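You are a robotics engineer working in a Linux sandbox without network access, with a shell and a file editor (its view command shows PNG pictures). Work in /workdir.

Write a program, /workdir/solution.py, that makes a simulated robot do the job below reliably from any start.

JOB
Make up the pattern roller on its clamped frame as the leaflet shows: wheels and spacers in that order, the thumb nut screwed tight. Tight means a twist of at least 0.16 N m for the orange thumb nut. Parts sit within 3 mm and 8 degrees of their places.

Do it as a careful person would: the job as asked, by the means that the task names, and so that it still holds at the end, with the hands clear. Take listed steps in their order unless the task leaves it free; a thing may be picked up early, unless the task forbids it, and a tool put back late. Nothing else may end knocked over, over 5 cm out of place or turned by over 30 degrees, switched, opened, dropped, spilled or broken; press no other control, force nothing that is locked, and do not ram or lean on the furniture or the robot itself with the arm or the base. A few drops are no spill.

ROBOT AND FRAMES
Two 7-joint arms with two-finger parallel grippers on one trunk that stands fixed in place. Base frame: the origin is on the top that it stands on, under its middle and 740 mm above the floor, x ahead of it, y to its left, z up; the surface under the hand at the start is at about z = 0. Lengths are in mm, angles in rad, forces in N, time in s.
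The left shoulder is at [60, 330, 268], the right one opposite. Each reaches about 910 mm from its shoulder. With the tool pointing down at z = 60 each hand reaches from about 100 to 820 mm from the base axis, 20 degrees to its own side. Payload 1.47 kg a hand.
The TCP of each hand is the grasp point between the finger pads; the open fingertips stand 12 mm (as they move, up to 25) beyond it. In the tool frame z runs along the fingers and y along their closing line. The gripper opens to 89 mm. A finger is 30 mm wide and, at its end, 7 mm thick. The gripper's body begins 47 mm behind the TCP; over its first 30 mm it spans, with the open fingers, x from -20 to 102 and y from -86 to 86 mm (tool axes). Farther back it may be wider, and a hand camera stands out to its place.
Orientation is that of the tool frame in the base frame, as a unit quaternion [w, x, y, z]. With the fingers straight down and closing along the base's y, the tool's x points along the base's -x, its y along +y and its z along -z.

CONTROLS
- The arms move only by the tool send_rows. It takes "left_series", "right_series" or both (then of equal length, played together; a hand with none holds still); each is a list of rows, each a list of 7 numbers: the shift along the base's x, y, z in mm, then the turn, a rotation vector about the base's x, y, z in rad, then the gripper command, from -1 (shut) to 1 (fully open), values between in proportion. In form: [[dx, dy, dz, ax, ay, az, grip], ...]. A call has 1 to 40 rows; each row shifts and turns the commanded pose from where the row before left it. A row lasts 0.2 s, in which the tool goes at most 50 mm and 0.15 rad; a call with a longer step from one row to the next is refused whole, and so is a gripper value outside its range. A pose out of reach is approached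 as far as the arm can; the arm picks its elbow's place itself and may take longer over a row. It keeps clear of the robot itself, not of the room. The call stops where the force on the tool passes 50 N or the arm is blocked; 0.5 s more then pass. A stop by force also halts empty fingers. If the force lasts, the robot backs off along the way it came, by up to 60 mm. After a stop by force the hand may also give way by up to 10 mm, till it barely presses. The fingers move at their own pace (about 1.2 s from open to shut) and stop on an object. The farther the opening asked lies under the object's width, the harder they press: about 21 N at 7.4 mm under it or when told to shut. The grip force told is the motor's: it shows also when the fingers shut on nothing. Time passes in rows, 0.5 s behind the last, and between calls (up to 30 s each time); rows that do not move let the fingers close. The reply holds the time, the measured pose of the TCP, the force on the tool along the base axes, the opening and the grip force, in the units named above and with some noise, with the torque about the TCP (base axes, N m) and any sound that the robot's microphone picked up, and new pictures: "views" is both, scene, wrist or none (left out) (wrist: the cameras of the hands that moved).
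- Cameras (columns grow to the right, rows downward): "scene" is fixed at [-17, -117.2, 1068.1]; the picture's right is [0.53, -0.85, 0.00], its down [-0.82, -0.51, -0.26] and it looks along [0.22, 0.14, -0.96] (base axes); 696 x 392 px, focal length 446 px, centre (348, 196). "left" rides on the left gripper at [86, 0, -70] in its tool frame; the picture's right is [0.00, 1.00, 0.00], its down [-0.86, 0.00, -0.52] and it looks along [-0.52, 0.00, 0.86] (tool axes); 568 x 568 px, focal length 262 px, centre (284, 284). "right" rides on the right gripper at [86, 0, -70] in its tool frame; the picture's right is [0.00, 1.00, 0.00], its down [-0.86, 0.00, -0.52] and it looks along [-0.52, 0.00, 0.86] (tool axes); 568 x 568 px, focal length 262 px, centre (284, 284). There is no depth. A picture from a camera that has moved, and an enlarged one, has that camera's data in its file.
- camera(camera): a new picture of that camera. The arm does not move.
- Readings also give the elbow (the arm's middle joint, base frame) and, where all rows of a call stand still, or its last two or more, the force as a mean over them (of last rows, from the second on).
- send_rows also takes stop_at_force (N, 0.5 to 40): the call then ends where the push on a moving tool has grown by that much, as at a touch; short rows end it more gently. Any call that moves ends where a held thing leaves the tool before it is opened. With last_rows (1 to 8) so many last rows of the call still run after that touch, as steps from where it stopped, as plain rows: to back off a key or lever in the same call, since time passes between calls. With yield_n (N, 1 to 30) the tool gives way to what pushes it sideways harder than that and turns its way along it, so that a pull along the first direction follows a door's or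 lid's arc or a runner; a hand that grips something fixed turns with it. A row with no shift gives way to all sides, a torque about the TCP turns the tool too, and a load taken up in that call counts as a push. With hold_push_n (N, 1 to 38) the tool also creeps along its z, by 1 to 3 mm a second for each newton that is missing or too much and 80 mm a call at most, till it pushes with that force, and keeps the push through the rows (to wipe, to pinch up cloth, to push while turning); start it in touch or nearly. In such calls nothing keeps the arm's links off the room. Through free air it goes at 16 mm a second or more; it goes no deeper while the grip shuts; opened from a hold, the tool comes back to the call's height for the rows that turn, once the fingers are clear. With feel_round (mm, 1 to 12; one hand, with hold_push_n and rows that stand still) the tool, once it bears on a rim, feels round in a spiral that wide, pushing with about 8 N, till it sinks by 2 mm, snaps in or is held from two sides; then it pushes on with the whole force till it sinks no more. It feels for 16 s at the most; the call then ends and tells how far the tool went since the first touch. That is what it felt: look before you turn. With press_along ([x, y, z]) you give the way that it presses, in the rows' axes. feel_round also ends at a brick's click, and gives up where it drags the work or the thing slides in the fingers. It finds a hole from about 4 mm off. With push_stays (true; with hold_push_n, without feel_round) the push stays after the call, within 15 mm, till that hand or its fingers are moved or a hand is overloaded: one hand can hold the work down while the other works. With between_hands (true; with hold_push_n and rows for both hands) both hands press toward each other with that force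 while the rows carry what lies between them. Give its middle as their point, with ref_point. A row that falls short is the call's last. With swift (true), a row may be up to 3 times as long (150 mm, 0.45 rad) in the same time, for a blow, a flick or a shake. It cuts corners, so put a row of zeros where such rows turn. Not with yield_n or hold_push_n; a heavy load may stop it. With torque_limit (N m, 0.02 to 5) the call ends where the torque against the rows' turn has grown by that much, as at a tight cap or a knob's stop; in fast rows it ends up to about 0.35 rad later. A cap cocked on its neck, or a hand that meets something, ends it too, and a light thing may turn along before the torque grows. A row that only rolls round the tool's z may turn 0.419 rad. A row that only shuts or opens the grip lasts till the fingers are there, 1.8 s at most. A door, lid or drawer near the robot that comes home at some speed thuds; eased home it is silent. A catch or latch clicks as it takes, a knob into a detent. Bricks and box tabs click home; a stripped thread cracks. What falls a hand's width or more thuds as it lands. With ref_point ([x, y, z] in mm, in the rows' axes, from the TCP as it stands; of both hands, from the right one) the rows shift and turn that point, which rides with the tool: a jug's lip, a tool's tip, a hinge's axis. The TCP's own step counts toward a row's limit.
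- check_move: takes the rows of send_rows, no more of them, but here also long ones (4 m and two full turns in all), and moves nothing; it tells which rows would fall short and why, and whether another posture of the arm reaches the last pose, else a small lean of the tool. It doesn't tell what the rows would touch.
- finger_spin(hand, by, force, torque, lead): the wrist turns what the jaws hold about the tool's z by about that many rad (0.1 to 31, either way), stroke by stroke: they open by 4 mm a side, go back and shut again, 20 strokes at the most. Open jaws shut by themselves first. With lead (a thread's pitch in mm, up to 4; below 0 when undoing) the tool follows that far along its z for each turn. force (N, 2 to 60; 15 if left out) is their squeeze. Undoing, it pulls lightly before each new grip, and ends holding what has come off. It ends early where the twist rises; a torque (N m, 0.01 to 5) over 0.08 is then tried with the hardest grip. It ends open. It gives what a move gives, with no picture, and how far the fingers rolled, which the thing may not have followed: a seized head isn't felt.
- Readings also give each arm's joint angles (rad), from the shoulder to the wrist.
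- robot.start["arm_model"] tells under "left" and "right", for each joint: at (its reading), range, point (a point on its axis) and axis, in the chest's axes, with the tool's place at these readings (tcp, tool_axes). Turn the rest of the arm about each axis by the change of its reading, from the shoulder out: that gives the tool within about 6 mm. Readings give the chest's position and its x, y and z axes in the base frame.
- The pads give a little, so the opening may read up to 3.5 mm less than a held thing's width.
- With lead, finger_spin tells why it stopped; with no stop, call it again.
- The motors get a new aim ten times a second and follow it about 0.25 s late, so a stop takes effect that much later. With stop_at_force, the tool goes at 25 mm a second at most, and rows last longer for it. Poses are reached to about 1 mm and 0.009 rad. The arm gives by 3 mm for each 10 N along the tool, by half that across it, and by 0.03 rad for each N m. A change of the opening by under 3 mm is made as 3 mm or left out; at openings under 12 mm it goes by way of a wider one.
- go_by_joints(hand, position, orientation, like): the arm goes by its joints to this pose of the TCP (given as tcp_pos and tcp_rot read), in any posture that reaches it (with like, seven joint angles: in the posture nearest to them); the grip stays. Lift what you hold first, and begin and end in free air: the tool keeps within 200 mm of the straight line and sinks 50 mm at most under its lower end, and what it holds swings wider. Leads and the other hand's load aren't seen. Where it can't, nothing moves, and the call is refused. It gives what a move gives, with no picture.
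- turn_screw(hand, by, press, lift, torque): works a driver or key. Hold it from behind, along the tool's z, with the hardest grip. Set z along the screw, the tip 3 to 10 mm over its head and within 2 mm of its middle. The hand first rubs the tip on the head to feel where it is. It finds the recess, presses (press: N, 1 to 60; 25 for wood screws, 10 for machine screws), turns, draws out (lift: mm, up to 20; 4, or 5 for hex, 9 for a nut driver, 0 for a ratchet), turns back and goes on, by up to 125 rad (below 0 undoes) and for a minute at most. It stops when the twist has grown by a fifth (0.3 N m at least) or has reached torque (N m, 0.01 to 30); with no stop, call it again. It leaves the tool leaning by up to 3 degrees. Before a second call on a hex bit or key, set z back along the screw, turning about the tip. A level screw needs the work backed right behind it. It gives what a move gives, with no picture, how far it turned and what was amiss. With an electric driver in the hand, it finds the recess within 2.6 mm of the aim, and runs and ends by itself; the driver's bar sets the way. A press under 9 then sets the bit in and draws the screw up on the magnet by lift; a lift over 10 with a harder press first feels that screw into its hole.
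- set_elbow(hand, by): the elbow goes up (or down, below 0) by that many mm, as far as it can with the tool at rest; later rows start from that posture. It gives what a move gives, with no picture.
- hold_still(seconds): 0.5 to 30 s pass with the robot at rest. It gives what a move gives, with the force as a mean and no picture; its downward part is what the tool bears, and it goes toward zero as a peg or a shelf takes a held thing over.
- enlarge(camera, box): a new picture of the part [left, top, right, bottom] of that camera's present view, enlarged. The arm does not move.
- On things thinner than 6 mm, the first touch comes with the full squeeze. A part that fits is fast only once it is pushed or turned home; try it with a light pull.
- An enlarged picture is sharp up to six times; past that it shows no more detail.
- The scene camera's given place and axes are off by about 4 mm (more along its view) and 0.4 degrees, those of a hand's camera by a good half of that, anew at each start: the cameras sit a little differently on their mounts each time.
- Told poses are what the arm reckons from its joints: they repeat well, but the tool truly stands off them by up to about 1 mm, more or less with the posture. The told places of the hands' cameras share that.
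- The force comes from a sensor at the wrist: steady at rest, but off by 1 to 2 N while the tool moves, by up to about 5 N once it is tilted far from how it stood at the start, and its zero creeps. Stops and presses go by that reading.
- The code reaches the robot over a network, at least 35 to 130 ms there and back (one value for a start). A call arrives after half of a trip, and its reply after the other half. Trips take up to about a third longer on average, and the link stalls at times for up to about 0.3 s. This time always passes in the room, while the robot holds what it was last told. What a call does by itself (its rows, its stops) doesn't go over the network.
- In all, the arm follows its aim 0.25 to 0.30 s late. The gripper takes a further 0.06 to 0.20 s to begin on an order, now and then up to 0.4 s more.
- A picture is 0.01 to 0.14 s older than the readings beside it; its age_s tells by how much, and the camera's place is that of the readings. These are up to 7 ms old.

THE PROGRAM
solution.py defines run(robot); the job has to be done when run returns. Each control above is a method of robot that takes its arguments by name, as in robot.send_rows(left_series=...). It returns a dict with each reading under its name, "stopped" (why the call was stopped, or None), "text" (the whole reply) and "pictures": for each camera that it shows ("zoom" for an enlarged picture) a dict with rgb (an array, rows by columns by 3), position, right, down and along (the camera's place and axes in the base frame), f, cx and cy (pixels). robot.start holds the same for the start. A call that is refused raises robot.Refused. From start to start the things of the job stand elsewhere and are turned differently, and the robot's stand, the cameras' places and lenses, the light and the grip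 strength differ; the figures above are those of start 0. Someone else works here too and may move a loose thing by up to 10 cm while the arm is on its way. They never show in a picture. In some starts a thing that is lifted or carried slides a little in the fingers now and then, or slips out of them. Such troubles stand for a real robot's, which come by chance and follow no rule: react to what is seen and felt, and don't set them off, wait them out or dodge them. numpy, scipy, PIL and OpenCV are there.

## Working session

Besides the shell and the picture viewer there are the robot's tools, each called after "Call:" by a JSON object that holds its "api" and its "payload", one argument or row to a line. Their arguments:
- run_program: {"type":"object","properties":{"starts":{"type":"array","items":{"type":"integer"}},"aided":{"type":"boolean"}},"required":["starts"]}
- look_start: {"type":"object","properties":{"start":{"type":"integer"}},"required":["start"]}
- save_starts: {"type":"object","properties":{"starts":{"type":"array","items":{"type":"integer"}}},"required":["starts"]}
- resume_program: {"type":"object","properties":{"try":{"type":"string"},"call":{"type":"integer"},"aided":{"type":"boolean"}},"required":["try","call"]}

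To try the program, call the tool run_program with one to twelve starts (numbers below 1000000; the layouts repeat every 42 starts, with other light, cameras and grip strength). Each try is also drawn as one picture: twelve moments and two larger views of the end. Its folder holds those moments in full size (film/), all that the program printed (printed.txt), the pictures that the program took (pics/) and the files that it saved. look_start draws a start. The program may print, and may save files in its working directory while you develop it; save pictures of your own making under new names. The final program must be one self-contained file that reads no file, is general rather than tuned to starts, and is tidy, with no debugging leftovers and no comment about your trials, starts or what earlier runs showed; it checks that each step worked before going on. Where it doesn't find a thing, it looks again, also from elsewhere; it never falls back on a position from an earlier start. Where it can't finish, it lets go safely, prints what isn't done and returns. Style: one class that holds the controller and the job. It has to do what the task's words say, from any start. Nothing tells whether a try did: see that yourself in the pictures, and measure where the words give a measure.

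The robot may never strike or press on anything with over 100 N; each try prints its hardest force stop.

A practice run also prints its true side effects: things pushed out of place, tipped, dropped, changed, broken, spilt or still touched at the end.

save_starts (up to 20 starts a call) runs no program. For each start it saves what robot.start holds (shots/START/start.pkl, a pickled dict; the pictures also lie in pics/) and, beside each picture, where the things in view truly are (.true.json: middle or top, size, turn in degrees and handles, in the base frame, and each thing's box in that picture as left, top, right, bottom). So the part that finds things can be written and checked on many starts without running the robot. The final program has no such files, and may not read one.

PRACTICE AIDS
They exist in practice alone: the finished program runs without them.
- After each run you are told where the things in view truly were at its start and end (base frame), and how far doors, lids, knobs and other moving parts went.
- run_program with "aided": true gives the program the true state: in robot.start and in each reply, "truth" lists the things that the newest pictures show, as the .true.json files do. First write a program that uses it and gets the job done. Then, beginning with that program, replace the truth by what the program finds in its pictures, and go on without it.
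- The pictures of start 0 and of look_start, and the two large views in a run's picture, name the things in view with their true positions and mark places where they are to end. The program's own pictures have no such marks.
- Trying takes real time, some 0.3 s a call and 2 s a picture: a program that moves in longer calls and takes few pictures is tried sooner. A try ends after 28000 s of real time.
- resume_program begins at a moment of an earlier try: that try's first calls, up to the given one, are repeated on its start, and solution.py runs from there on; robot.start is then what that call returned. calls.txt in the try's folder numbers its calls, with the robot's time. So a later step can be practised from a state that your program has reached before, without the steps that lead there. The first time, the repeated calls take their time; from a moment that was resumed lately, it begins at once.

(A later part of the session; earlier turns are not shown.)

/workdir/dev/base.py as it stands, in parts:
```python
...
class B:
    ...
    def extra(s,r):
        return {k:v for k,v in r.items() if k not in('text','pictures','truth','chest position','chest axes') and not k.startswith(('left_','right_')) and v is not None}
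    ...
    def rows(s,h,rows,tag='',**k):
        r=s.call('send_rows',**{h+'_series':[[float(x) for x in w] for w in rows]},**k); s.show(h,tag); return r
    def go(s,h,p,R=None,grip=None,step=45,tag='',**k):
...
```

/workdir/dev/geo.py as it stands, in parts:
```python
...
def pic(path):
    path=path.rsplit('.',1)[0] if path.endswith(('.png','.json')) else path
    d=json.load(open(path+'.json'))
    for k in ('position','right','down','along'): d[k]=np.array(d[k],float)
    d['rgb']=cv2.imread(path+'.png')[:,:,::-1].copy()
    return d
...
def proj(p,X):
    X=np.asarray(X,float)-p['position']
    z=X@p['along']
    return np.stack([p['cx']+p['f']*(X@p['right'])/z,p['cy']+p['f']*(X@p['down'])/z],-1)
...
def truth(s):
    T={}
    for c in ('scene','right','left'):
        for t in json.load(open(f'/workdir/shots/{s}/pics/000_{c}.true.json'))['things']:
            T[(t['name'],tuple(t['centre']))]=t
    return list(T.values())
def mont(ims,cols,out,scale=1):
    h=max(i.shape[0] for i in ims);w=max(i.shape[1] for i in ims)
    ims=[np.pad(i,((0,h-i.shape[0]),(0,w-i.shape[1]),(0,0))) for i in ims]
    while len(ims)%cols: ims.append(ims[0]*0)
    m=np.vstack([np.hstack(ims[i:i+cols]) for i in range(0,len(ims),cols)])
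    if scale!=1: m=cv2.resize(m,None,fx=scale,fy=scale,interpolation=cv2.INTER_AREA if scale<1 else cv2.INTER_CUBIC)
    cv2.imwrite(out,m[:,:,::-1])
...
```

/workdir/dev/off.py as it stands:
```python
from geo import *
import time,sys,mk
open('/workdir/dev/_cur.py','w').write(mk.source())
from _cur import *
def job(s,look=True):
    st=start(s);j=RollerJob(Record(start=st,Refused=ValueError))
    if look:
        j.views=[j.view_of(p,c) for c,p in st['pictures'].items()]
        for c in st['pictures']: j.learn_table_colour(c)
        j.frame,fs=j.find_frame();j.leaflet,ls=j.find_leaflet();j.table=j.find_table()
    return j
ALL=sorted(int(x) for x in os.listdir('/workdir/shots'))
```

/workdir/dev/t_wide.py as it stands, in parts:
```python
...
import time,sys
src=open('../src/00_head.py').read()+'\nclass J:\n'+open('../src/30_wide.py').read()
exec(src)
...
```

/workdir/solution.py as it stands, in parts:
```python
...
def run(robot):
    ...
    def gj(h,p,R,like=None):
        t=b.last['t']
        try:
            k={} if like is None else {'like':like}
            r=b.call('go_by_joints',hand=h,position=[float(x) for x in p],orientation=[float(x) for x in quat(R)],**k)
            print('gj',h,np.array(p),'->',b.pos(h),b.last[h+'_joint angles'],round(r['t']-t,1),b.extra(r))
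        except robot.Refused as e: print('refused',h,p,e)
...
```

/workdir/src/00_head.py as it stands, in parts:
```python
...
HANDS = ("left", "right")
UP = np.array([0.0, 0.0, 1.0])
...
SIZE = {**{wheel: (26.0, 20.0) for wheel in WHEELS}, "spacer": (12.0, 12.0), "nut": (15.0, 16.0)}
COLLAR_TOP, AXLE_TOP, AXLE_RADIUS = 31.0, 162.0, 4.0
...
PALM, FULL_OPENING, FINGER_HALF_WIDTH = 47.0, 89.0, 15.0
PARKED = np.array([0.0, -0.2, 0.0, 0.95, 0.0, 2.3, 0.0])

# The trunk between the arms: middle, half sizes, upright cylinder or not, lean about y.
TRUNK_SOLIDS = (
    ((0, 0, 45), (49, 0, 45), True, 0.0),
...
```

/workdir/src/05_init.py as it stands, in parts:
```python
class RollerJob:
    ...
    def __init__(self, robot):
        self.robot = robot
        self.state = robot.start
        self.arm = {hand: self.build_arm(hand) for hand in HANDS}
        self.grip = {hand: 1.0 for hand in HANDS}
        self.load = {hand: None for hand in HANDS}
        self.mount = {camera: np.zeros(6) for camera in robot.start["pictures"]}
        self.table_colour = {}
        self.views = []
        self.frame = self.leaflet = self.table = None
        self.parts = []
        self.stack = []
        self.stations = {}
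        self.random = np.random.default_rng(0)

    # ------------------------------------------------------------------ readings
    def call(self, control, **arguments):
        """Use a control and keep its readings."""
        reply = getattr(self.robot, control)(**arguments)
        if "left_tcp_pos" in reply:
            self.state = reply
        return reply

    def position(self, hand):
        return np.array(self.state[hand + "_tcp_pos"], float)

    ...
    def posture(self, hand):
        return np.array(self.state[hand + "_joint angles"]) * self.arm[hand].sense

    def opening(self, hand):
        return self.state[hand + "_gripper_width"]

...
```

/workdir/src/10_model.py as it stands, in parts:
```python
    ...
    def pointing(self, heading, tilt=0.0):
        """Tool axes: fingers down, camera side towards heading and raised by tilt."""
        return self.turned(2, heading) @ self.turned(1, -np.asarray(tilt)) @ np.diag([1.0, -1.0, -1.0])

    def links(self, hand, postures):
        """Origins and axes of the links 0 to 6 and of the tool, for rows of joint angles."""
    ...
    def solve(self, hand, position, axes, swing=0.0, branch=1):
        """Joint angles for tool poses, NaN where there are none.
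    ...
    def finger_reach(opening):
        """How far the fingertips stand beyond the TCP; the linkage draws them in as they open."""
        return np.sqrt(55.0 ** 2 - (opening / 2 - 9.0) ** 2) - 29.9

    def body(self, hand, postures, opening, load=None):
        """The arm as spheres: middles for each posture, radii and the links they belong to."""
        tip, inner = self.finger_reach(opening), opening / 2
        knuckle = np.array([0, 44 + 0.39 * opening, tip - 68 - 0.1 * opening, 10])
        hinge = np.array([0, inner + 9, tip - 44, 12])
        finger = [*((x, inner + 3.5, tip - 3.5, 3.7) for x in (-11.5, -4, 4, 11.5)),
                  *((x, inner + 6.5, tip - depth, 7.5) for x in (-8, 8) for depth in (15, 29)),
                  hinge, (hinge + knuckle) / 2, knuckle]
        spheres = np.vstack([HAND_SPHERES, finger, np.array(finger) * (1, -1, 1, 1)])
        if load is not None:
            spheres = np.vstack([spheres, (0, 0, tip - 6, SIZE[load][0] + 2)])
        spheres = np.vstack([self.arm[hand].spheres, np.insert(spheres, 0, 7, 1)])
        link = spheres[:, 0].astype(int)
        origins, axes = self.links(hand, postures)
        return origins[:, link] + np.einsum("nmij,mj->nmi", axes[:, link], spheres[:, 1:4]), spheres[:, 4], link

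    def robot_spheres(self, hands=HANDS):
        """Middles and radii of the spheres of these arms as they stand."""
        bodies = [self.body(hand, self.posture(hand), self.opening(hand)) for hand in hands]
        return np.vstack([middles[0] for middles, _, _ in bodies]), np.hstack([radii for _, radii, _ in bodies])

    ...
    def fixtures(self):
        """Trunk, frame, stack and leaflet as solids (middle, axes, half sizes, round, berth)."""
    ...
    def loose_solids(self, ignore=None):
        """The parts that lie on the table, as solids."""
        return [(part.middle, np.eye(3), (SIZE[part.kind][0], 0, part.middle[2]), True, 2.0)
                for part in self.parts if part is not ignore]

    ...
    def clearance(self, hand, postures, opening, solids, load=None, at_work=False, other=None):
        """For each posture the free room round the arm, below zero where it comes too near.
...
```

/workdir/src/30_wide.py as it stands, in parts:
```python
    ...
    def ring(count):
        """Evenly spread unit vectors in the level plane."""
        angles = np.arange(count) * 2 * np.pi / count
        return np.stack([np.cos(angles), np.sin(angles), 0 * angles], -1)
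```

View /workdir/view/a.png

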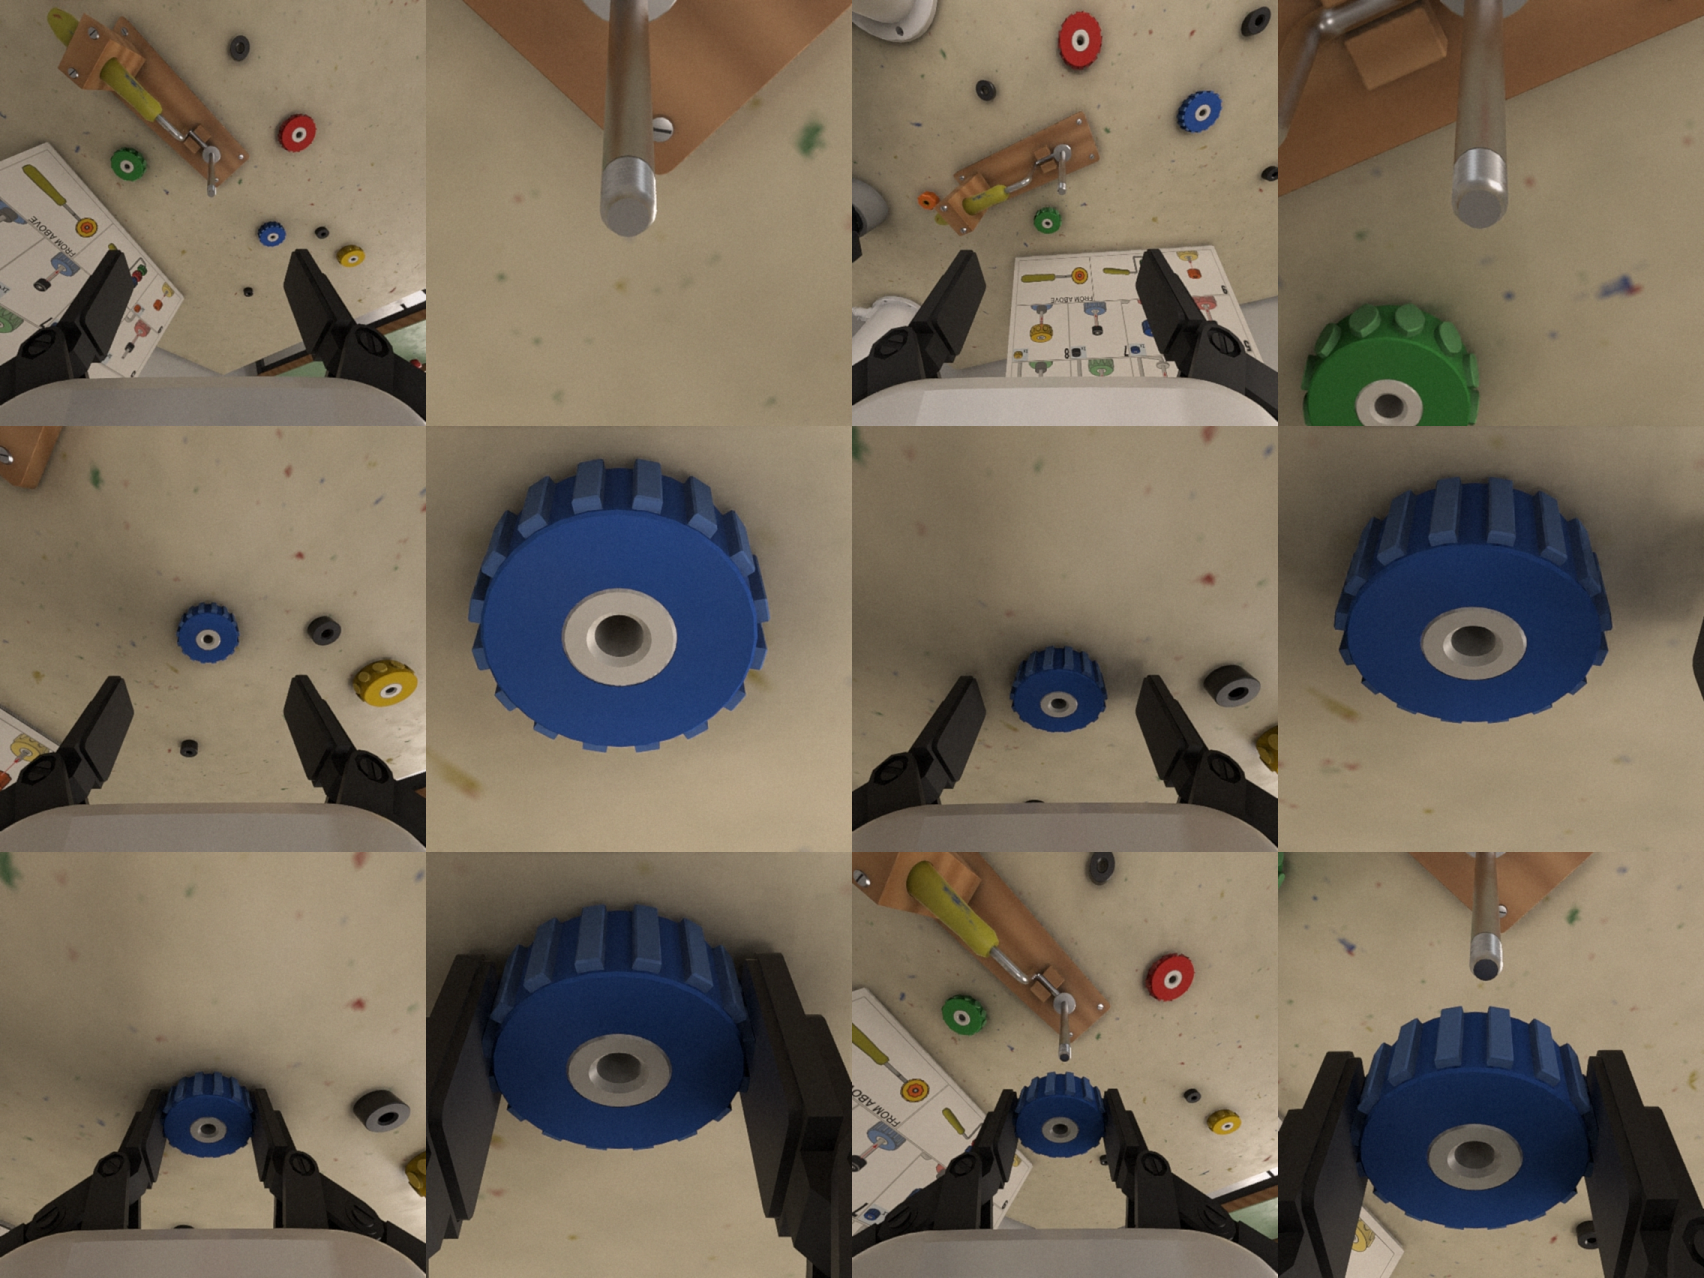

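```bash
cd /workdir; python3 - <<'E'
import re
p='src/00_head.py';s=open(p).read()
s=s.replace('''PARKED = np.array([0.0, -0.2, 0.0, 0.95, 0.0, 2.3, 0.0])
''','''PARKED = np.array([0.0, -0.2, 0.0, 0.95, 0.0, 2.3, 0.0])
LEVERS = np.array([750.0, 750.0, 450.0, 550.0, 250.0, 260.0, 110.0])  # how far each joint moves the hand
''')
open(p,'w').write(s)
p='src/10_model.py';s=open(p).read()
s=s.replace('''            spheres = np.vstack([spheres, (0, 0, tip - 6, SIZE[load][0] + 2)])''','''            spheres = np.vstack([spheres, (*load.foot - (0, 0, 8), SIZE[load.kind][0] + 2)])''')
s=s.replace('''bodies = [self.body(hand, self.posture(hand), self.opening(hand)) for hand in hands]''','''bodies = [self.body(hand, self.posture(hand), self.opening(hand), self.load[hand]) for hand in hands]''')
open(p,'w').write(s)
E
cat > src/15_motion.py <<'E'
    # ------------------------------------------------------------------ moving

    def rows(self, hand, rows, **options):
        """Send rows of shifts and turns with the present grip; tell why they stopped, if they did."""
        series = [[*map(float, row), self.grip[hand]] for row in rows]
        reply = self.call("send_rows", **{hand + "_series": series}, **options)
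        self.check_load(hand)
        return reply["stopped"]

    def glide(self, hand, position, axes=None, guard=8.0):
        """Go straight to a pose; tell whether the tool got there without meeting anything."""
        shift = position - self.position(hand)
        turn = np.zeros(3) if axes is None else Rotation.from_matrix(axes @ self.axes(hand).T).as_rotvec()
        count = int(np.clip(np.ceil(max(np.linalg.norm(shift) / 5, np.linalg.norm(turn) / 0.1)), 1, 40))
        stopped = self.rows(hand, [np.hstack([shift, turn]) / count] * count, stop_at_force=guard)
        return not stopped or np.linalg.norm(position - self.position(hand)) < 1.0

    def set_opening(self, hand, opening):
        self.grip[hand] = float(np.clip(2 * opening / FULL_OPENING - 1, -1, 1))
        self.rows(hand, np.zeros((1, 6)))

    def check_load(self, hand):
        """Notice a part that has left the fingers."""
        load = self.load[hand]
        if load is not None and self.opening(hand) < 2 * SIZE[load.kind][0] - 9:
            self.load[hand] = None
            self.unseen[:] = 1.0
            raise RuntimeError(f"the {load.kind} part slipped out of the fingers")

    def route(self, hand, goal, margin):
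        """Postures that lead to goal by free, straight joint moves; None if none are found."""
        ends = np.array([self.posture(hand), goal])
        setting = (self.opening(hand), self.fixtures() + self.loose_solids(), self.load[hand])
        at_ends = self.clearance(hand, ends, *setting)

        def free(postures):
            away = np.abs(postures[:, None] - ends) @ LEVERS
            wanted = np.minimum(margin, (at_ends - 1 + away * margin / 500).min(1))
            return self.clearance(hand, postures, *setting) >= wanted

        def passable(one, two):
            postures = np.linspace(one, two, 2 + int(np.abs(two - one) @ LEVERS / (margin + 8)))
            return free(postures[::5]).all() and free(postures).all()

        if passable(*ends):
            return [goal]
        nodes = self.waypoints(hand, ends)
        nodes = np.vstack([ends, nodes[free(nodes)]])
        costs = np.linalg.norm((nodes[:, None] - nodes) * LEVERS, axis=-1) + 150
        if self.load[hand] is not None:
            heights = np.maximum(self.links(hand, nodes)[0][:, 7, 2] - 220, 0)
            costs += 2 * (heights[:, None] + heights)
        passed = set()
        for _ in range(250):
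            lengths, before = dijkstra(costs, indices=0, return_predecessors=True)
            if not np.isfinite(lengths[1]):
                break
            way = [1]
            while way[0] != 0:
                way.insert(0, before[way[0]])
            for one, two in zip(way, way[1:]):
                if (one, two) not in passed and not passable(nodes[one], nodes[two]):
                    costs[one, two] = costs[two, one] = np.inf
                    break
                passed.add((one, two))
            else:
                return list(nodes[way[1:]])
        return None

    def waypoints(self, hand, ends):
        """Postures through which a route between two postures may lead."""
        origins, axes = self.links(hand, ends)
        outward = np.einsum("nji,nj->ni", axes[:, 7] * (-1, -1, 1), (origins[:, 7] - origins[:, 0]) * (1, 1, 0))
        swings = ends[:, 6] - np.pi + np.arctan2(outward[:, 1], outward[:, 0])
        raised = [self.solve(hand, origins[:, 7] + lift * UP, axes[:, 7], swings) for lift in (50, 130, 230)]
        shares = self.random.uniform(size=(60, 1))
        between = ends[0] + shares * (ends[1] - ends[0])
        upright = between + self.random.uniform(0, 1, (60, 1)) * (PARKED - between) * (0, 1, 1, 1, 1, 1, 0)
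        nodes = np.vstack([*raised, upright + self.random.normal(0, 0.15, upright.shape),
                           *(end + self.random.normal(0, spread, (12, 7)) for end in ends for spread in (0.15, 0.4))])
        limits = self.arm[hand].limits
        return np.clip(nodes[np.isfinite(nodes[:, 0])], limits[:, 0] + 0.1, limits[:, 1] - 0.1)

    def travel(self, hand, goal):
        """Bring an arm to a posture through free air."""
        for margin in (22, 14, 8, 4):
            way = self.route(hand, goal, margin)
            if way is not None and all(self.swing_to(hand, posture) for posture in way):
                return
        raise RuntimeError(f"the {hand} arm found no free way")

    def swing_to(self, hand, goal):
        """One straight joint move, halved until the tool stays close to a straight line."""
        start = self.posture(hand)
        if np.abs(goal - start).max() < 0.01:
            return True
        origins, axes = self.links(hand, np.linspace(start, goal, 9))
        path = origins[:, 7]
        if np.linalg.norm(path - np.linspace(path[0], path[-1], 9), axis=1).max() > 90 \
                or path[:, 2].min() < path[[0, -1], 2].min() - 35:
            return self.swing_to(hand, (start + goal) / 2) and self.swing_to(hand, goal)
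        try:
            reply = self.call("go_by_joints", hand=hand, position=path[-1].tolist(),
                              orientation=np.roll(Rotation.from_matrix(axes[-1, 7]).as_quat(), 1).tolist(),
                              like=(goal * self.arm[hand].sense).tolist())
        except self.robot.Refused:
            return False
        self.check_load(hand)
        return not reply["stopped"] and np.linalg.norm(self.position(hand) - path[-1]) < 15

    def park(self, hand):
        """Raise an arm out of the other one's way."""
        if np.abs(self.posture(hand) - self.rest[hand]).max() > 0.15:
            self.travel(hand, self.rest[hand])

    def bring(self, hand, posture):
        """Bring an arm to a posture, with the other one parked."""
        self.park(HANDS[1 - HANDS.index(hand)])
        self.travel(hand, posture)

    # ------------------------------------------------------------------ choosing postures

    def choose_rest(self, hand):
        """The raised posture in which an arm waits: turned outwards as far as the walls allow."""
        turns, leans = (grid.ravel() for grid in np.meshgrid(np.arange(-1.6, 1.61, 0.2), (0.0, 0.2, 0.4)))
        postures = PARKED + np.outer(turns, np.eye(7)[0]) + np.outer(leans, np.eye(7)[1])
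        room = self.clearance(hand, postures, FULL_OPENING, self.fixtures(), other=PARKED)
        outwards = 0.4 * np.sign(self.arm[hand].shoulder[1])
        return postures[np.argmax(np.minimum(room, 35) - 8 * np.abs(turns - outwards) - 20 * leans)]

    def choose(self, hand, paths, axes, costs, opening, solids, room=12.0):
        """The best of several straight tool paths, with the posture at its first point.

        paths holds a few points for each candidate, axes its tool axes and costs what speaks
        against it.  Less than room round the arm costs extra.  None if no candidate will do.
        """
        swings = (0, 0.3, -0.3, 0.6, -0.6, 0.9, -0.9, 1.3, -1.3, 1.7, -1.7, 2.2, -2.2)
        index, swing, branch = (grid.ravel() for grid in np.meshgrid(np.arange(len(paths)), swings, (1, -1)))
        postures = self.solve(hand, paths[index], axes[index, None], swing[:, None], branch[:, None])
        limits = self.arm[hand].limits
        slack = np.minimum(postures - limits[:, 0], limits[:, 1] - postures).min(1)
        costs = (costs[index] + 0.5 * np.abs(swing) + 0.5 * (branch < 0) + 2 * np.maximum(0.35 - slack, 0).sum(1)
                 + 3 * np.maximum(0.8 - postures[..., 3], 0).max(1) + np.ptp(postures, axis=1).max(1) ** 2
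                 + 0.05 * np.abs(postures[:, 0] - self.posture(hand)).sum(1))
        order = np.argsort(costs)[:np.isfinite(costs).sum()]
        other, best = self.rest[HANDS[1 - HANDS.index(hand)]], None
        for first in range(0, len(order), 60):
            batch = order[first:first + 60]
            if best is not None and costs[batch[0]] > best.cost:
                break
            free = self.clearance(hand, postures[batch].reshape(-1, 7), opening, solids, at_work=True, other=other)
            free = free.reshape(len(batch), -1).min(1)
            totals = np.where(free > 0, costs[batch] + 2 * np.maximum(1 - free / room, 0) ** 2, np.inf)
            pick = batch[np.argmin(totals)]
            if totals.min() < (np.inf if best is None else best.cost):
                best = Record(hand=hand, cost=totals.min(), index=index[pick], axes=axes[index[pick]],
                              path=paths[index[pick]], postures=postures[pick], opening=opening)
        return best

    def hold_for(self, kind, tilt):
        """How a part is to sit in a tool tilted by tilt: its foot's middle in the tool's axes."""
        side = -np.clip(30 * tilt, -12, 12)
        height = (4.5 if kind == "nut" else 2.5) + (FINGER_HALF_WIDTH - abs(side)) * abs(np.sin(tilt))
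        foot = (side, 0, self.finger_reach(2 * SIZE[kind][0])) - height * self.pointing(0.0, tilt)[2]
        return Record(kind=kind, foot=foot, tilt=tilt)

    def plan_reach(self, hand, holds, place, solids, spare):
        """The best way for a hand to have a part at a place on the table, in one of these holds."""
        ways = list(itertools.product(holds, np.arange(24) * np.pi / 12))
        axes = np.array([self.pointing(heading, hold.tilt) for hold, heading in ways])
        ends = np.array([place * (1, 1, 0) - turn @ hold.foot for (hold, _), turn in zip(ways, axes)])
        paths = ends[:, None] + np.outer((HOVER, HOVER / 3, 0), UP)
        costs = np.array([2.5 * bool(hold.tilt) + 1.5 * abs(hold.tilt) for hold, _ in ways])
        plan = self.choose(hand, paths, axes, costs, 2 * SIZE[holds[0].kind][0] + spare, solids)
        if plan is not None:
            plan.hold = ways[plan.index][0]
        return plan

    def plan_grasp(self, part, tilts=GRASP_TILTS):
        """The best way to take a part; upright with a hand that reaches the axle, if possible."""
        solids = self.fixtures() + self.loose_solids(part)
        holds = [self.hold_for(part.kind, tilt) for tilt in tilts]
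        for spare in (26, 12):
            plans = [self.plan_reach(hand, holds, part.middle, solids, spare) for hand in HANDS]
            plans = [plan for plan in plans if plan is not None]
            if plans:
                return min(plans, key=lambda plan: plan.cost + (
                    self.stations[plan.hand].cost if plan.hand in self.stations else 3.0 * (plan.hold.tilt == 0)))
        return None

    def plan_station(self, hand):
        """The best posture of a hand over the axle, with room to go down and to roll; or None."""
        headings = np.arange(24) * np.pi / 12
        heights = AXLE_TOP + np.array([65, 15, -PALM + 12])
        paths = np.tile(np.array([*self.frame[:2], 0]) + np.outer(heights, UP), (len(headings), 1, 1))
        plan = self.choose(hand, paths, self.pointing(headings), np.zeros(len(headings)), 70.0, self.fixtures(), 25.0)
        if plan is not None:
            plan.heading, plan.tip = headings[plan.index], None
        return plan
E
python3 - <<'E'
p='/workdir/src/00_head.py';s=open(p).read()
s=s.replace('''
# The trunk between''','''HOVER = 65.0
GRASP_TILTS = (0.0, 0.2, -0.2, 0.4, -0.35, 0.55, 0.7, 0.85, 1.0)

# The trunk between''')
open(p,'w').write(s)
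p='/workdir/src/05_init.py';s=open(p).read()
s=s.replace('''        self.stations = {}
''','''        self.stations = {}
        self.rest = {hand: PARKED for hand in HANDS}
''')
open(p,'w').write(s)
E
cat > dev/t2.py <<'E'
from off import *
def kind(n): return {'black':'spacer','orange':'nut'}.get(n.split()[0],n.split()[0])
def setup(s):
    j=job(s)
    j.parts=[Record(kind=kind(t['name']),middle=np.array(t['centre'])) for t in truth(s) if t['name']!='leaflet']
    j.rest={h:j.choose_rest(h) for h in HANDS}
    j.stations={h:p for h in HANDS if (p:=j.plan_station(h)) is not None}
    return j
if __name__=='__main__':
  for s in [int(a) for a in sys.argv[1:]] or range(42):
    t0=time.time();j=setup(s)
    o=f"{s} ax{j.frame[:2].round()} st "+' '.join(f"{h[0]}{p.cost:.1f}" for h,p in j.stations.items())+' |'
    for part in j.parts:
        p=j.plan_grasp(part)
        o+=f" {part.kind[0]}:"+('NONE'+str(part.middle) if p is None else f"{p.hand[0]}{p.cost:.1f}"+(f"t{p.hold.tilt}" if p.hold.tilt else '')+('' if p.opening>2*SIZE[part.kind][0]+20 else 'N'))
    print(o,len(j.parts),round(time.time()-t0))
E
cd dev; python3 -c "
from geo import *
print(np.array(start(0)['arm_model']['left']['range']))"; timeout 550 python3 t2.py
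```

```text
[[-3.05  3.05]
 [-2.02  2.06]
 [-3.05  3.05]
 [-0.05  3.16]
 [-3.05  3.05]
 [-1.66  3.11]
 [-3.05  3.05]]
0 ax[220.  31.] st l0.8 r0.7 | g:l0.3 s:r0.1 r:r0.2 s:r0.1 b:l2.4 s:r2.4 y:r0.1 n:r4.6t0.7 8 3
1 ax[315. 222.] st l0.9 r0.6 | g:r0.2 s:l0.2 r:r0.7 s:l0.2 b:l0.2 s:r1.7 y:l0.2 n:r0.4 8 2
2 ax[ 215. -169.] st l0.7 r1.2 | g:l0.2 s:l0.2 r:r0.2 s:l0.2 b:l0.2 s:r2.4 y:l1.2 n:l0.2 8 2
3 ax[266. -70.] st l0.7 r0.8 | g:r0.2 s:r0.2 r:l0.2 s:r0.2 b:l0.6 s:l0.2 y:l0.2 n:r2.4 8 2
4 ax[167. -22.] st l0.7 r0.7 | g:l2.4 s:r0.1 r:l0.4 s:l0.2 b:r0.1 y:l0.1 n:r0.3 7 2
5 ax[315. 227.] st l0.9 r0.6 | g:l0.2 s:l0.2 r:r1.0 s:l7.8t1.0 b:l0.2 s:r0.3 y:r0.1 n:r0.3 8 3
6 ax[219. -74.] st l0.8 r0.8 | g:r4.1 s:l0.2 r:r0.6 s:r0.3 b:r0.6 s:l0.1 y:l1.3 n:l0.1 8 2
7 ax[315. 225.] st l0.9 r0.6 | g:r3.5t-0.35 s:l0.2 r:r0.2 s:l0.4 b:r0.4 y:l0.2 n:l0.3 7 2
8 ax[315. 295.] st l1.0 r0.7 | g:l0.6 s:l0.2 r:r0.4 s:l0.2 b:l0.2 s:r0.7 y:r0.1 n:l2.5 8 2
9 ax[529.  85.] st l0.7 r0.7 | g:l3.4t-0.35 s:l3.9t0.7 r:r0.3 s:r0.1 b:r0.2 s:r2.0 y:l0.2 n:r1.6 8 2
10 ax[ 214. -166.] st l0.7 r1.2 | g:l0.2 s:l0.2 r:l0.3 s:l0.6 b:r0.3 s:r4.3t0.85 y:l0.1 n:r1.2 8 2
11 ax[529.  85.] st l0.7 r0.6 | g:r0.3 s:r1.3 r:r0.1 s:r3.6t0.55 b:l0.3 s:r0.2 y:l0.3 n:r0.2 8 2
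12 ax[ 204. -175.] st l0.6 r1.2 | g:r2.5 s:l1.3 r:l0.1 s:l4.1t0.55 b:r0.8 s:r0.3 y:l3.8t0.55 n:r0.7 8 3
13 ax[215. 229.] st l1.5 r0.6 | g:l2.1 r:r0.2 s:r0.1 b:l0.4 s:r0.1 y:r0.4 n:r0.2 7 2
14 ax[526.  85.] st l0.7 r0.7 | g:l3.3t-0.35 s:l3.1t-0.2 r:r0.2 s:r0.6 b:l0.3 s:r1.1 y:r0.2 n:r0.2 8 2
15 ax[ 270. -119.] st l0.7 r0.8 | g:l0.4 s:l0.2 r:l0.2 s:l0.1 b:l0.2 s:r0.3 y:l1.1 n:r6.2t1.0 8 3
16 ax[430.  87.] st l0.7 r0.6 | g:r0.3 s:l3.7t0.55 r:l0.2 s:l0.2 b:l0.2 s:r3.7t-0.35 y:r0.1 n:r0.2 8 3
17 ax[215. 128.] st l1.0 r0.7 | g:l2.2 s:l2.5 r:r2.6 s:l0.7 b:r0.1 s:r0.2 y:l2.5 n:NONE[105.   7.   8.] 8 6
18 ax[ 270. -182.] st l0.6 r1.0 | g:l0.2 s:r0.7 r:r0.2 s:l0.9 b:l0.2 s:r0.2 y:r0.3 n:r0.2 8 2
19 ax[220. -41.] st l0.8 r0.8 | g:l2.0 s:r0.1 r:r2.5 s:l2.3 b:r0.1 s:r4.1t0.85 y:r0.1 n:l0.2 8 3
20 ax[212. 129.] st l1.0 r0.7 | g:r2.3 s:r0.5 r:r0.2 b:r0.1 s:l0.3 y:r0.2 n:r0.1 7 2
21 ax[ 269. -120.] st l0.7 r0.8 | g:l0.2 s:r0.3 r:l0.3 s:l0.1 b:l0.1 s:l1.6 y:r0.3 n:r2.6 8 2
22 ax[528.  84.] st l0.7 r0.6 | g:r0.1 s:r0.1 r:r0.4 s:r3.7t0.55 b:l0.2 s:r4.7t0.85 y:r0.6 n:r0.2 8 3
23 ax[ 268. -190.] st l0.7 r1.0 | g:l0.1 s:l0.1 r:r0.2 s:l0.2 b:l0.2 s:r0.5 y:r0.3 n:r0.2 8 2
24 ax[529.  88.] st l0.7 r0.6 | g:l0.2 s:r0.2 r:r0.3 s:r0.2 b:l3.5t0.4 s:r0.1 y:r0.3 n:r0.3 8 2
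25 ax[468. -85.] st l0.6 r0.7 | g:l0.2 s:l0.1 r:r3.8t0.55 s:l0.2 b:r2.6 s:l0.3 y:l0.3 n:r0.4 8 2
26 ax[216. -69.] st l0.8 r0.8 | g:r0.1 s:r0.1 r:l0.2 s:l3.5t-0.35 b:r0.1 s:r0.2 y:l2.4 n:r2.8 8 3
27 ax[194. -42.] st l0.7 r0.8 | g:r0.3 s:l0.2 r:r0.7 s:r3.6t-0.35 b:r0.3 s:l0.1 n:r1.0 7 2
28 ax[166. 176.] st l1.5 r1.4 | g:r3.2t-0.2 r:l1.6 s:r1.3 b:r0.4 s:r2.3 y:r0.1 n:r3.5t-0.35 7 3
29 ax[ 267. -117.] st l0.7 r0.8 | g:l0.2 s:l0.2 r:l0.9 s:l0.2 b:l0.2 s:r0.2 y:l0.1 n:r2.1 8 2
30 ax[530.  82.] st l0.7 r0.6 | g:l0.2 s:r1.1 r:r0.2 s:l0.2 b:l3.1t-0.2 s:r0.1 y:r0.1 n:r3.3t-0.35 8 2
31 ax[166. -15.] st l0.7 r0.7 | g:r0.1 s:r0.1 r:l0.3 s:l2.4 b:r0.1 s:l0.2 y:r3.5t0.4 n:l0.2 8 2
32 ax[215. -72.] st l0.7 r0.8 | g:r0.3 s:l0.3 r:r0.6 s:r0.3 b:l1.1 s:l1.8 y:l0.1 n:l3.4t-0.2 8 3
33 ax[215. 158.] st l1.1 r0.7 | g:r0.1 s:r3.4t-0.35 r:r5.1t1.0 s:l0.2 b:r0.1 s:r0.1 y:l2.5 n:l0.2 8 3
34 ax[160. -70.] st l0.7 r0.8 | g:r0.2 s:l0.2 r:l1.5 s:r0.2 b:r1.1 s:l0.3 y:r0.2 n:r4.3t0.7 8 3
35 ax[216.  29.] st l0.8 r0.8 | g:l0.2 s:r0.2 r:r2.4 s:r0.2 b:r1.6 s:l0.2 y:r0.2 n:l0.1 8 2
36 ax[ 267. -121.] st l0.7 r0.8 | g:l0.2 s:r3.6t-0.35 r:l1.5 s:l0.2 b:l0.1 s:l3.7t-0.35 y:r0.2 n:r5.4t-0.2 8 4
37 ax[115. 215.] st l3.2 | g:l0.3 s:r0.1 r:l0.3 s:r0.1 b:r3.3t0.4 s:r0.3 y:r0.1 n:r0.2 8 2
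38 ax[529.  82.] st l0.7 r0.6 | g:l0.2 s:l0.2 r:r0.1 s:r0.1 b:l3.3t-0.35 s:r0.2 y:l3.5t-0.2 n:r0.2 8 2
39 ax[215.  30.] st l0.8 r0.7 | g:r0.1 s:r1.9 r:l0.2 s:r0.2 b:l0.6 s:l3.4t-0.35 y:NONE[104. -17.  10.] n:r2.5 8 7
40 ax[214. 233.] st l1.5 r0.6 | g:r0.2 s:r0.9 s:l2.1 b:r0.1 s:r4.0t0.7 y:l0.4 n:r0.2 7 2
41 ax[ 273. -182.] st l0.6 r1.0 | g:l0.1 s:l0.2 r:r0.6 s:l0.4 b:l0.1 s:r0.2 y:l0.2 n:r0.2 8 2
```

```bash
cd /workdir/dev; python3 -c "
from geo import *
ims=[]
for s in (17,39,5,36):
    ims+= [pic(f'/workdir/shots/{s}/pics/000_'+c)['rgb'] for c in ('scene','right','left')]
mont(ims,3,'/workdir/view/a.png',0.9)
"
```

```text
(no output)
```

View /workdir/view/a.png

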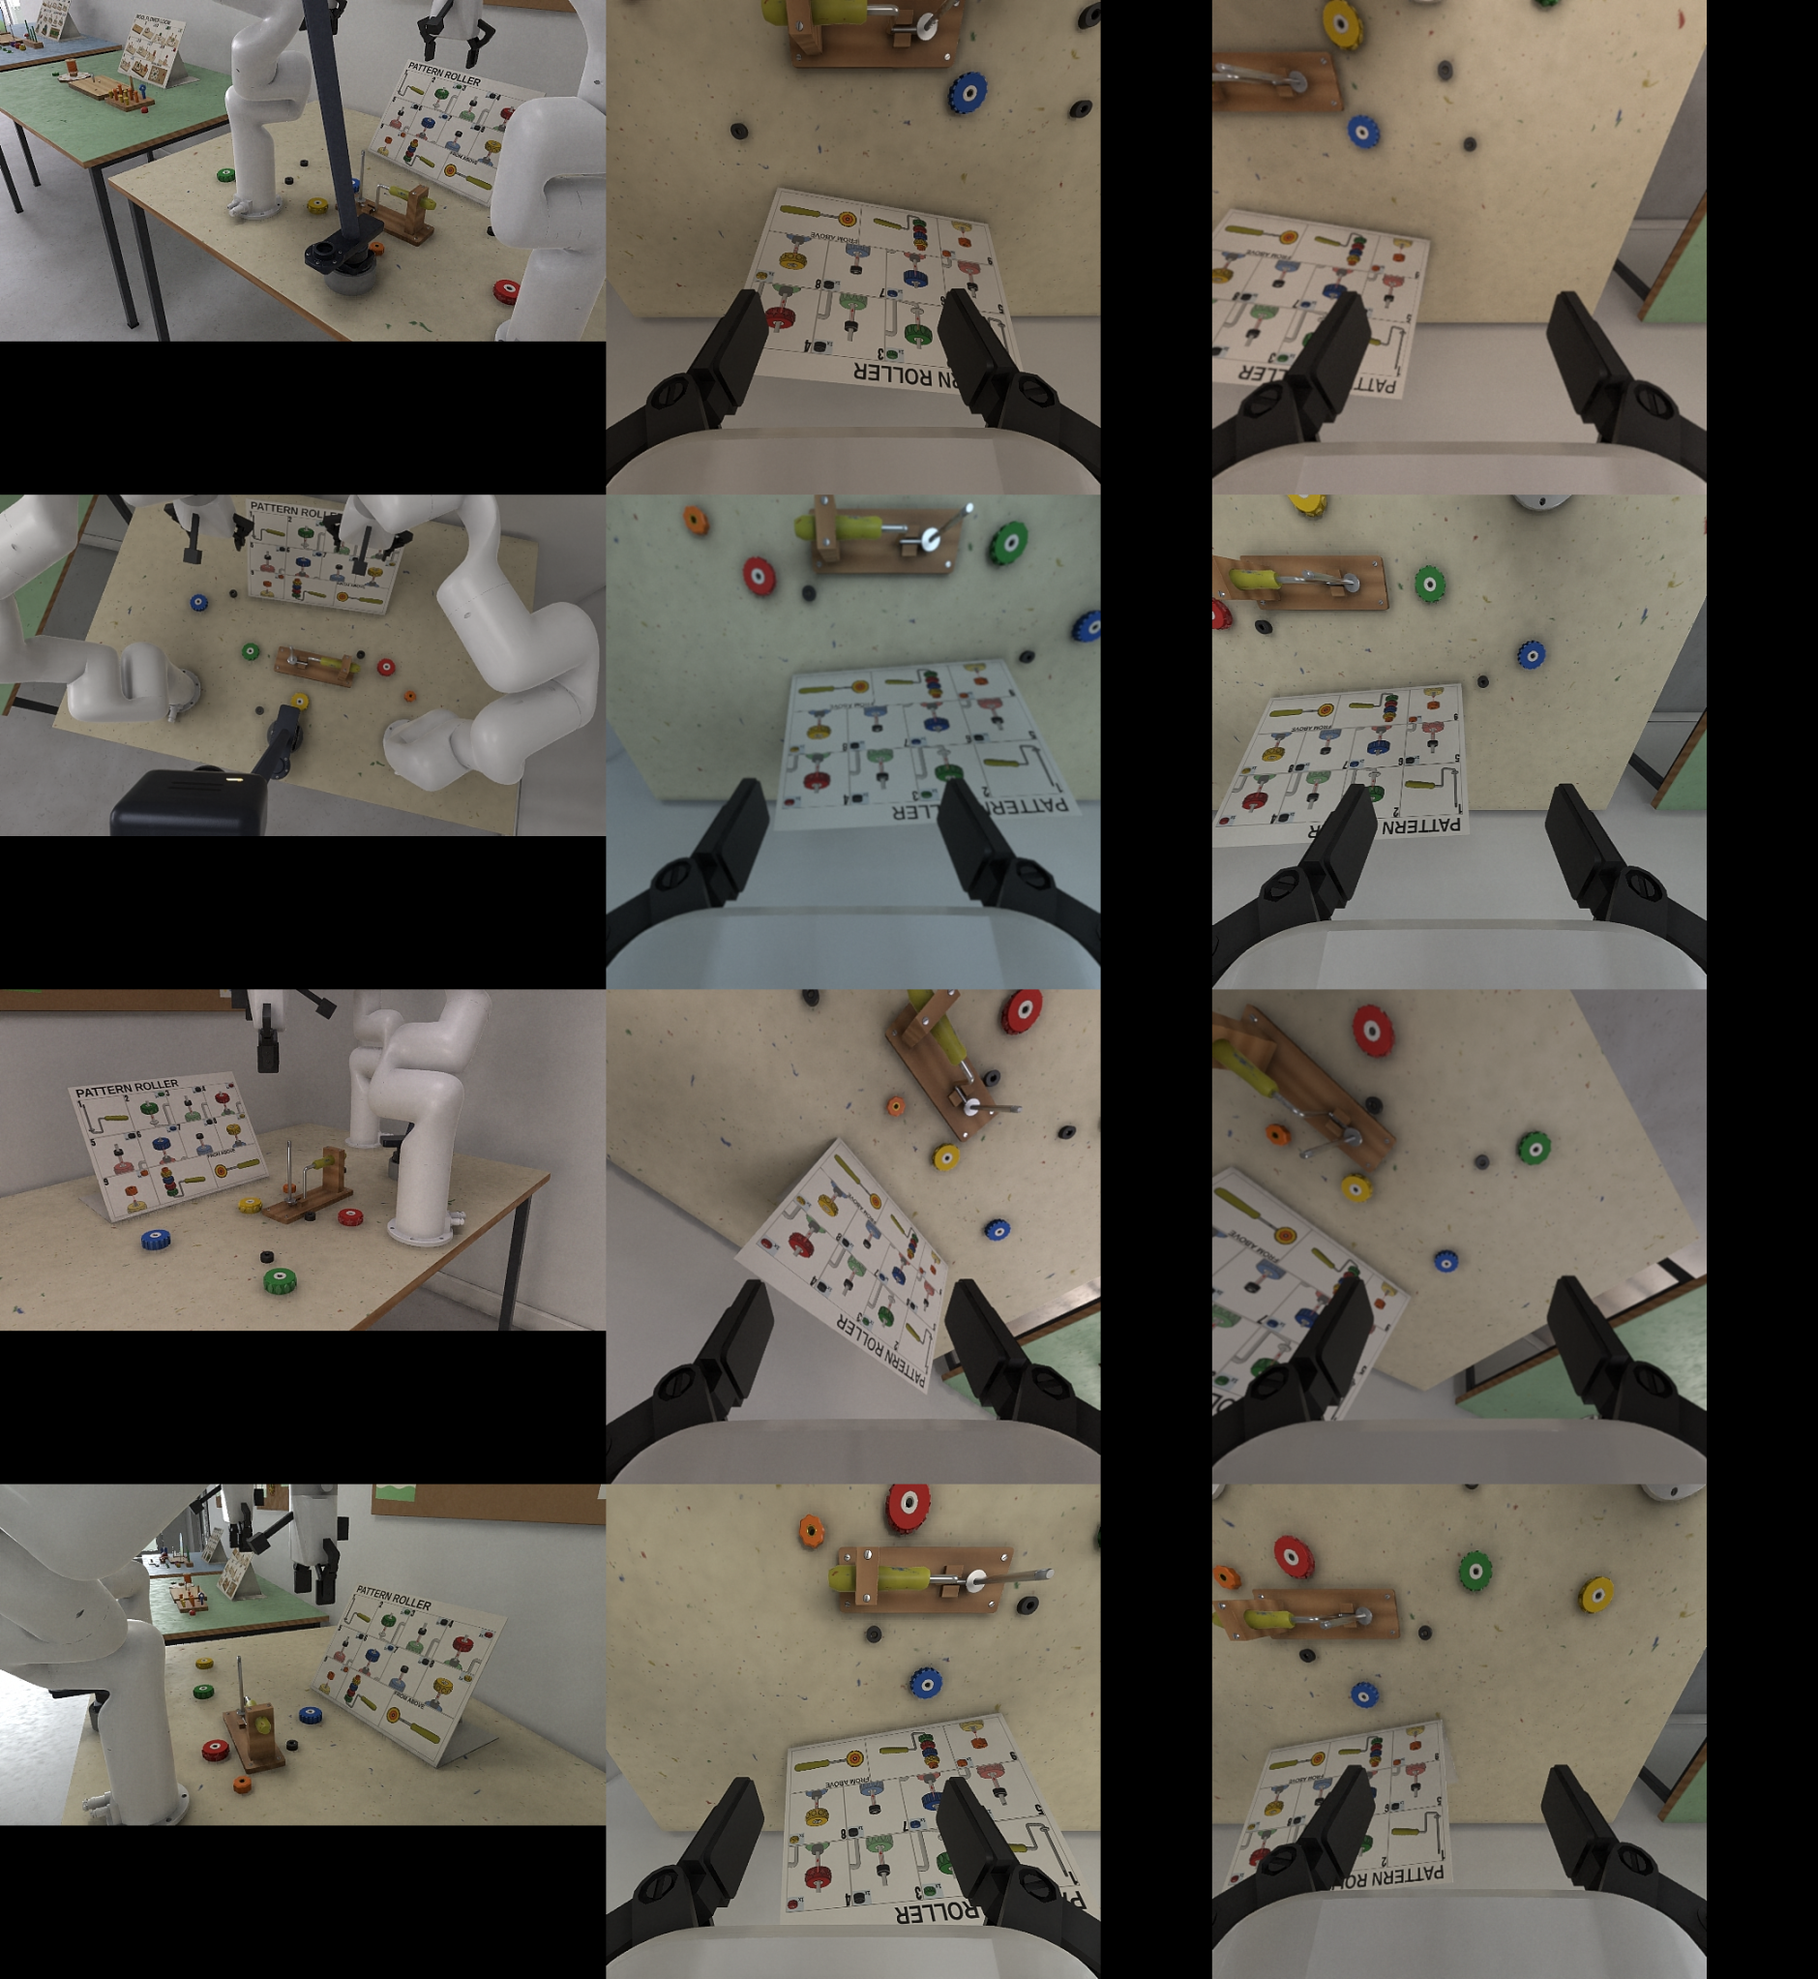

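```bash
cd /workdir/dev; cat > ov5.py <<'E'
from off import *
j=job(0,False)
def drawsol(im,p,middle,axes,half,rnd,sc):
    if rnd:
        for z in (-1,1):
            P=np.array(middle)+j.ring(40)*half[0]+[0,0,z*half[2]]
            cv2.polylines(im,[(proj(p,P)*sc).astype(np.int32)],True,(0,255,0),1,cv2.LINE_AA)
    else:
        C=np.array(list(itertools.product((-1,1),repeat=3)))
        X=np.array(middle)+(C*half)@axes.T;U=proj(p,X)*sc
        for a in range(8):
            for b in range(a):
                if np.abs(C[a]-C[b]).sum()==2: cv2.line(im,tuple(U[a].astype(int)),tuple(U[b].astype(int)),(255,255,0),1,cv2.LINE_AA)
ims=[]
for n in ['008_start37/pics/023_left','008_start37/pics/030_right']:
    p=pic('/workdir/runs/'+n);sc=4
    im=cv2.resize(np.clip((p['rgb']/255.)**0.6*255,0,255).astype(np.uint8),None,fx=sc,fy=sc,interpolation=cv2.INTER_CUBIC)
    for s in j.fixtures()[:2]: drawsol(im,p,*s[:4],sc)
    c=(proj(p,[0,0,70])*sc).astype(int);print(p['position'])
    ims.append(im[c[1]-400:c[1]+400,c[0]-400:c[0]+400])
for s in (17,39):
    p=pic(f'/workdir/shots/{s}/pics/000_scene');sc=6
    im=cv2.resize(np.clip((p['rgb']/255.)**0.6*255,0,255).astype(np.uint8),None,fx=sc,fy=sc,interpolation=cv2.INTER_CUBIC)
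    for s in j.fixtures()[:2]: drawsol(im,p,*s[:4],sc)
    c=(proj(p,[0,0,70])*sc).astype(int)
    ims.append(im[c[1]-400:c[1]+400,c[0]-400:c[0]+400])
mont(ims,2,'/workdir/view/a.png')
E
python3 ov5.py
```

```text
[259.6  38.6 300. ]
[ 150.4 -169.3  300.6]
```

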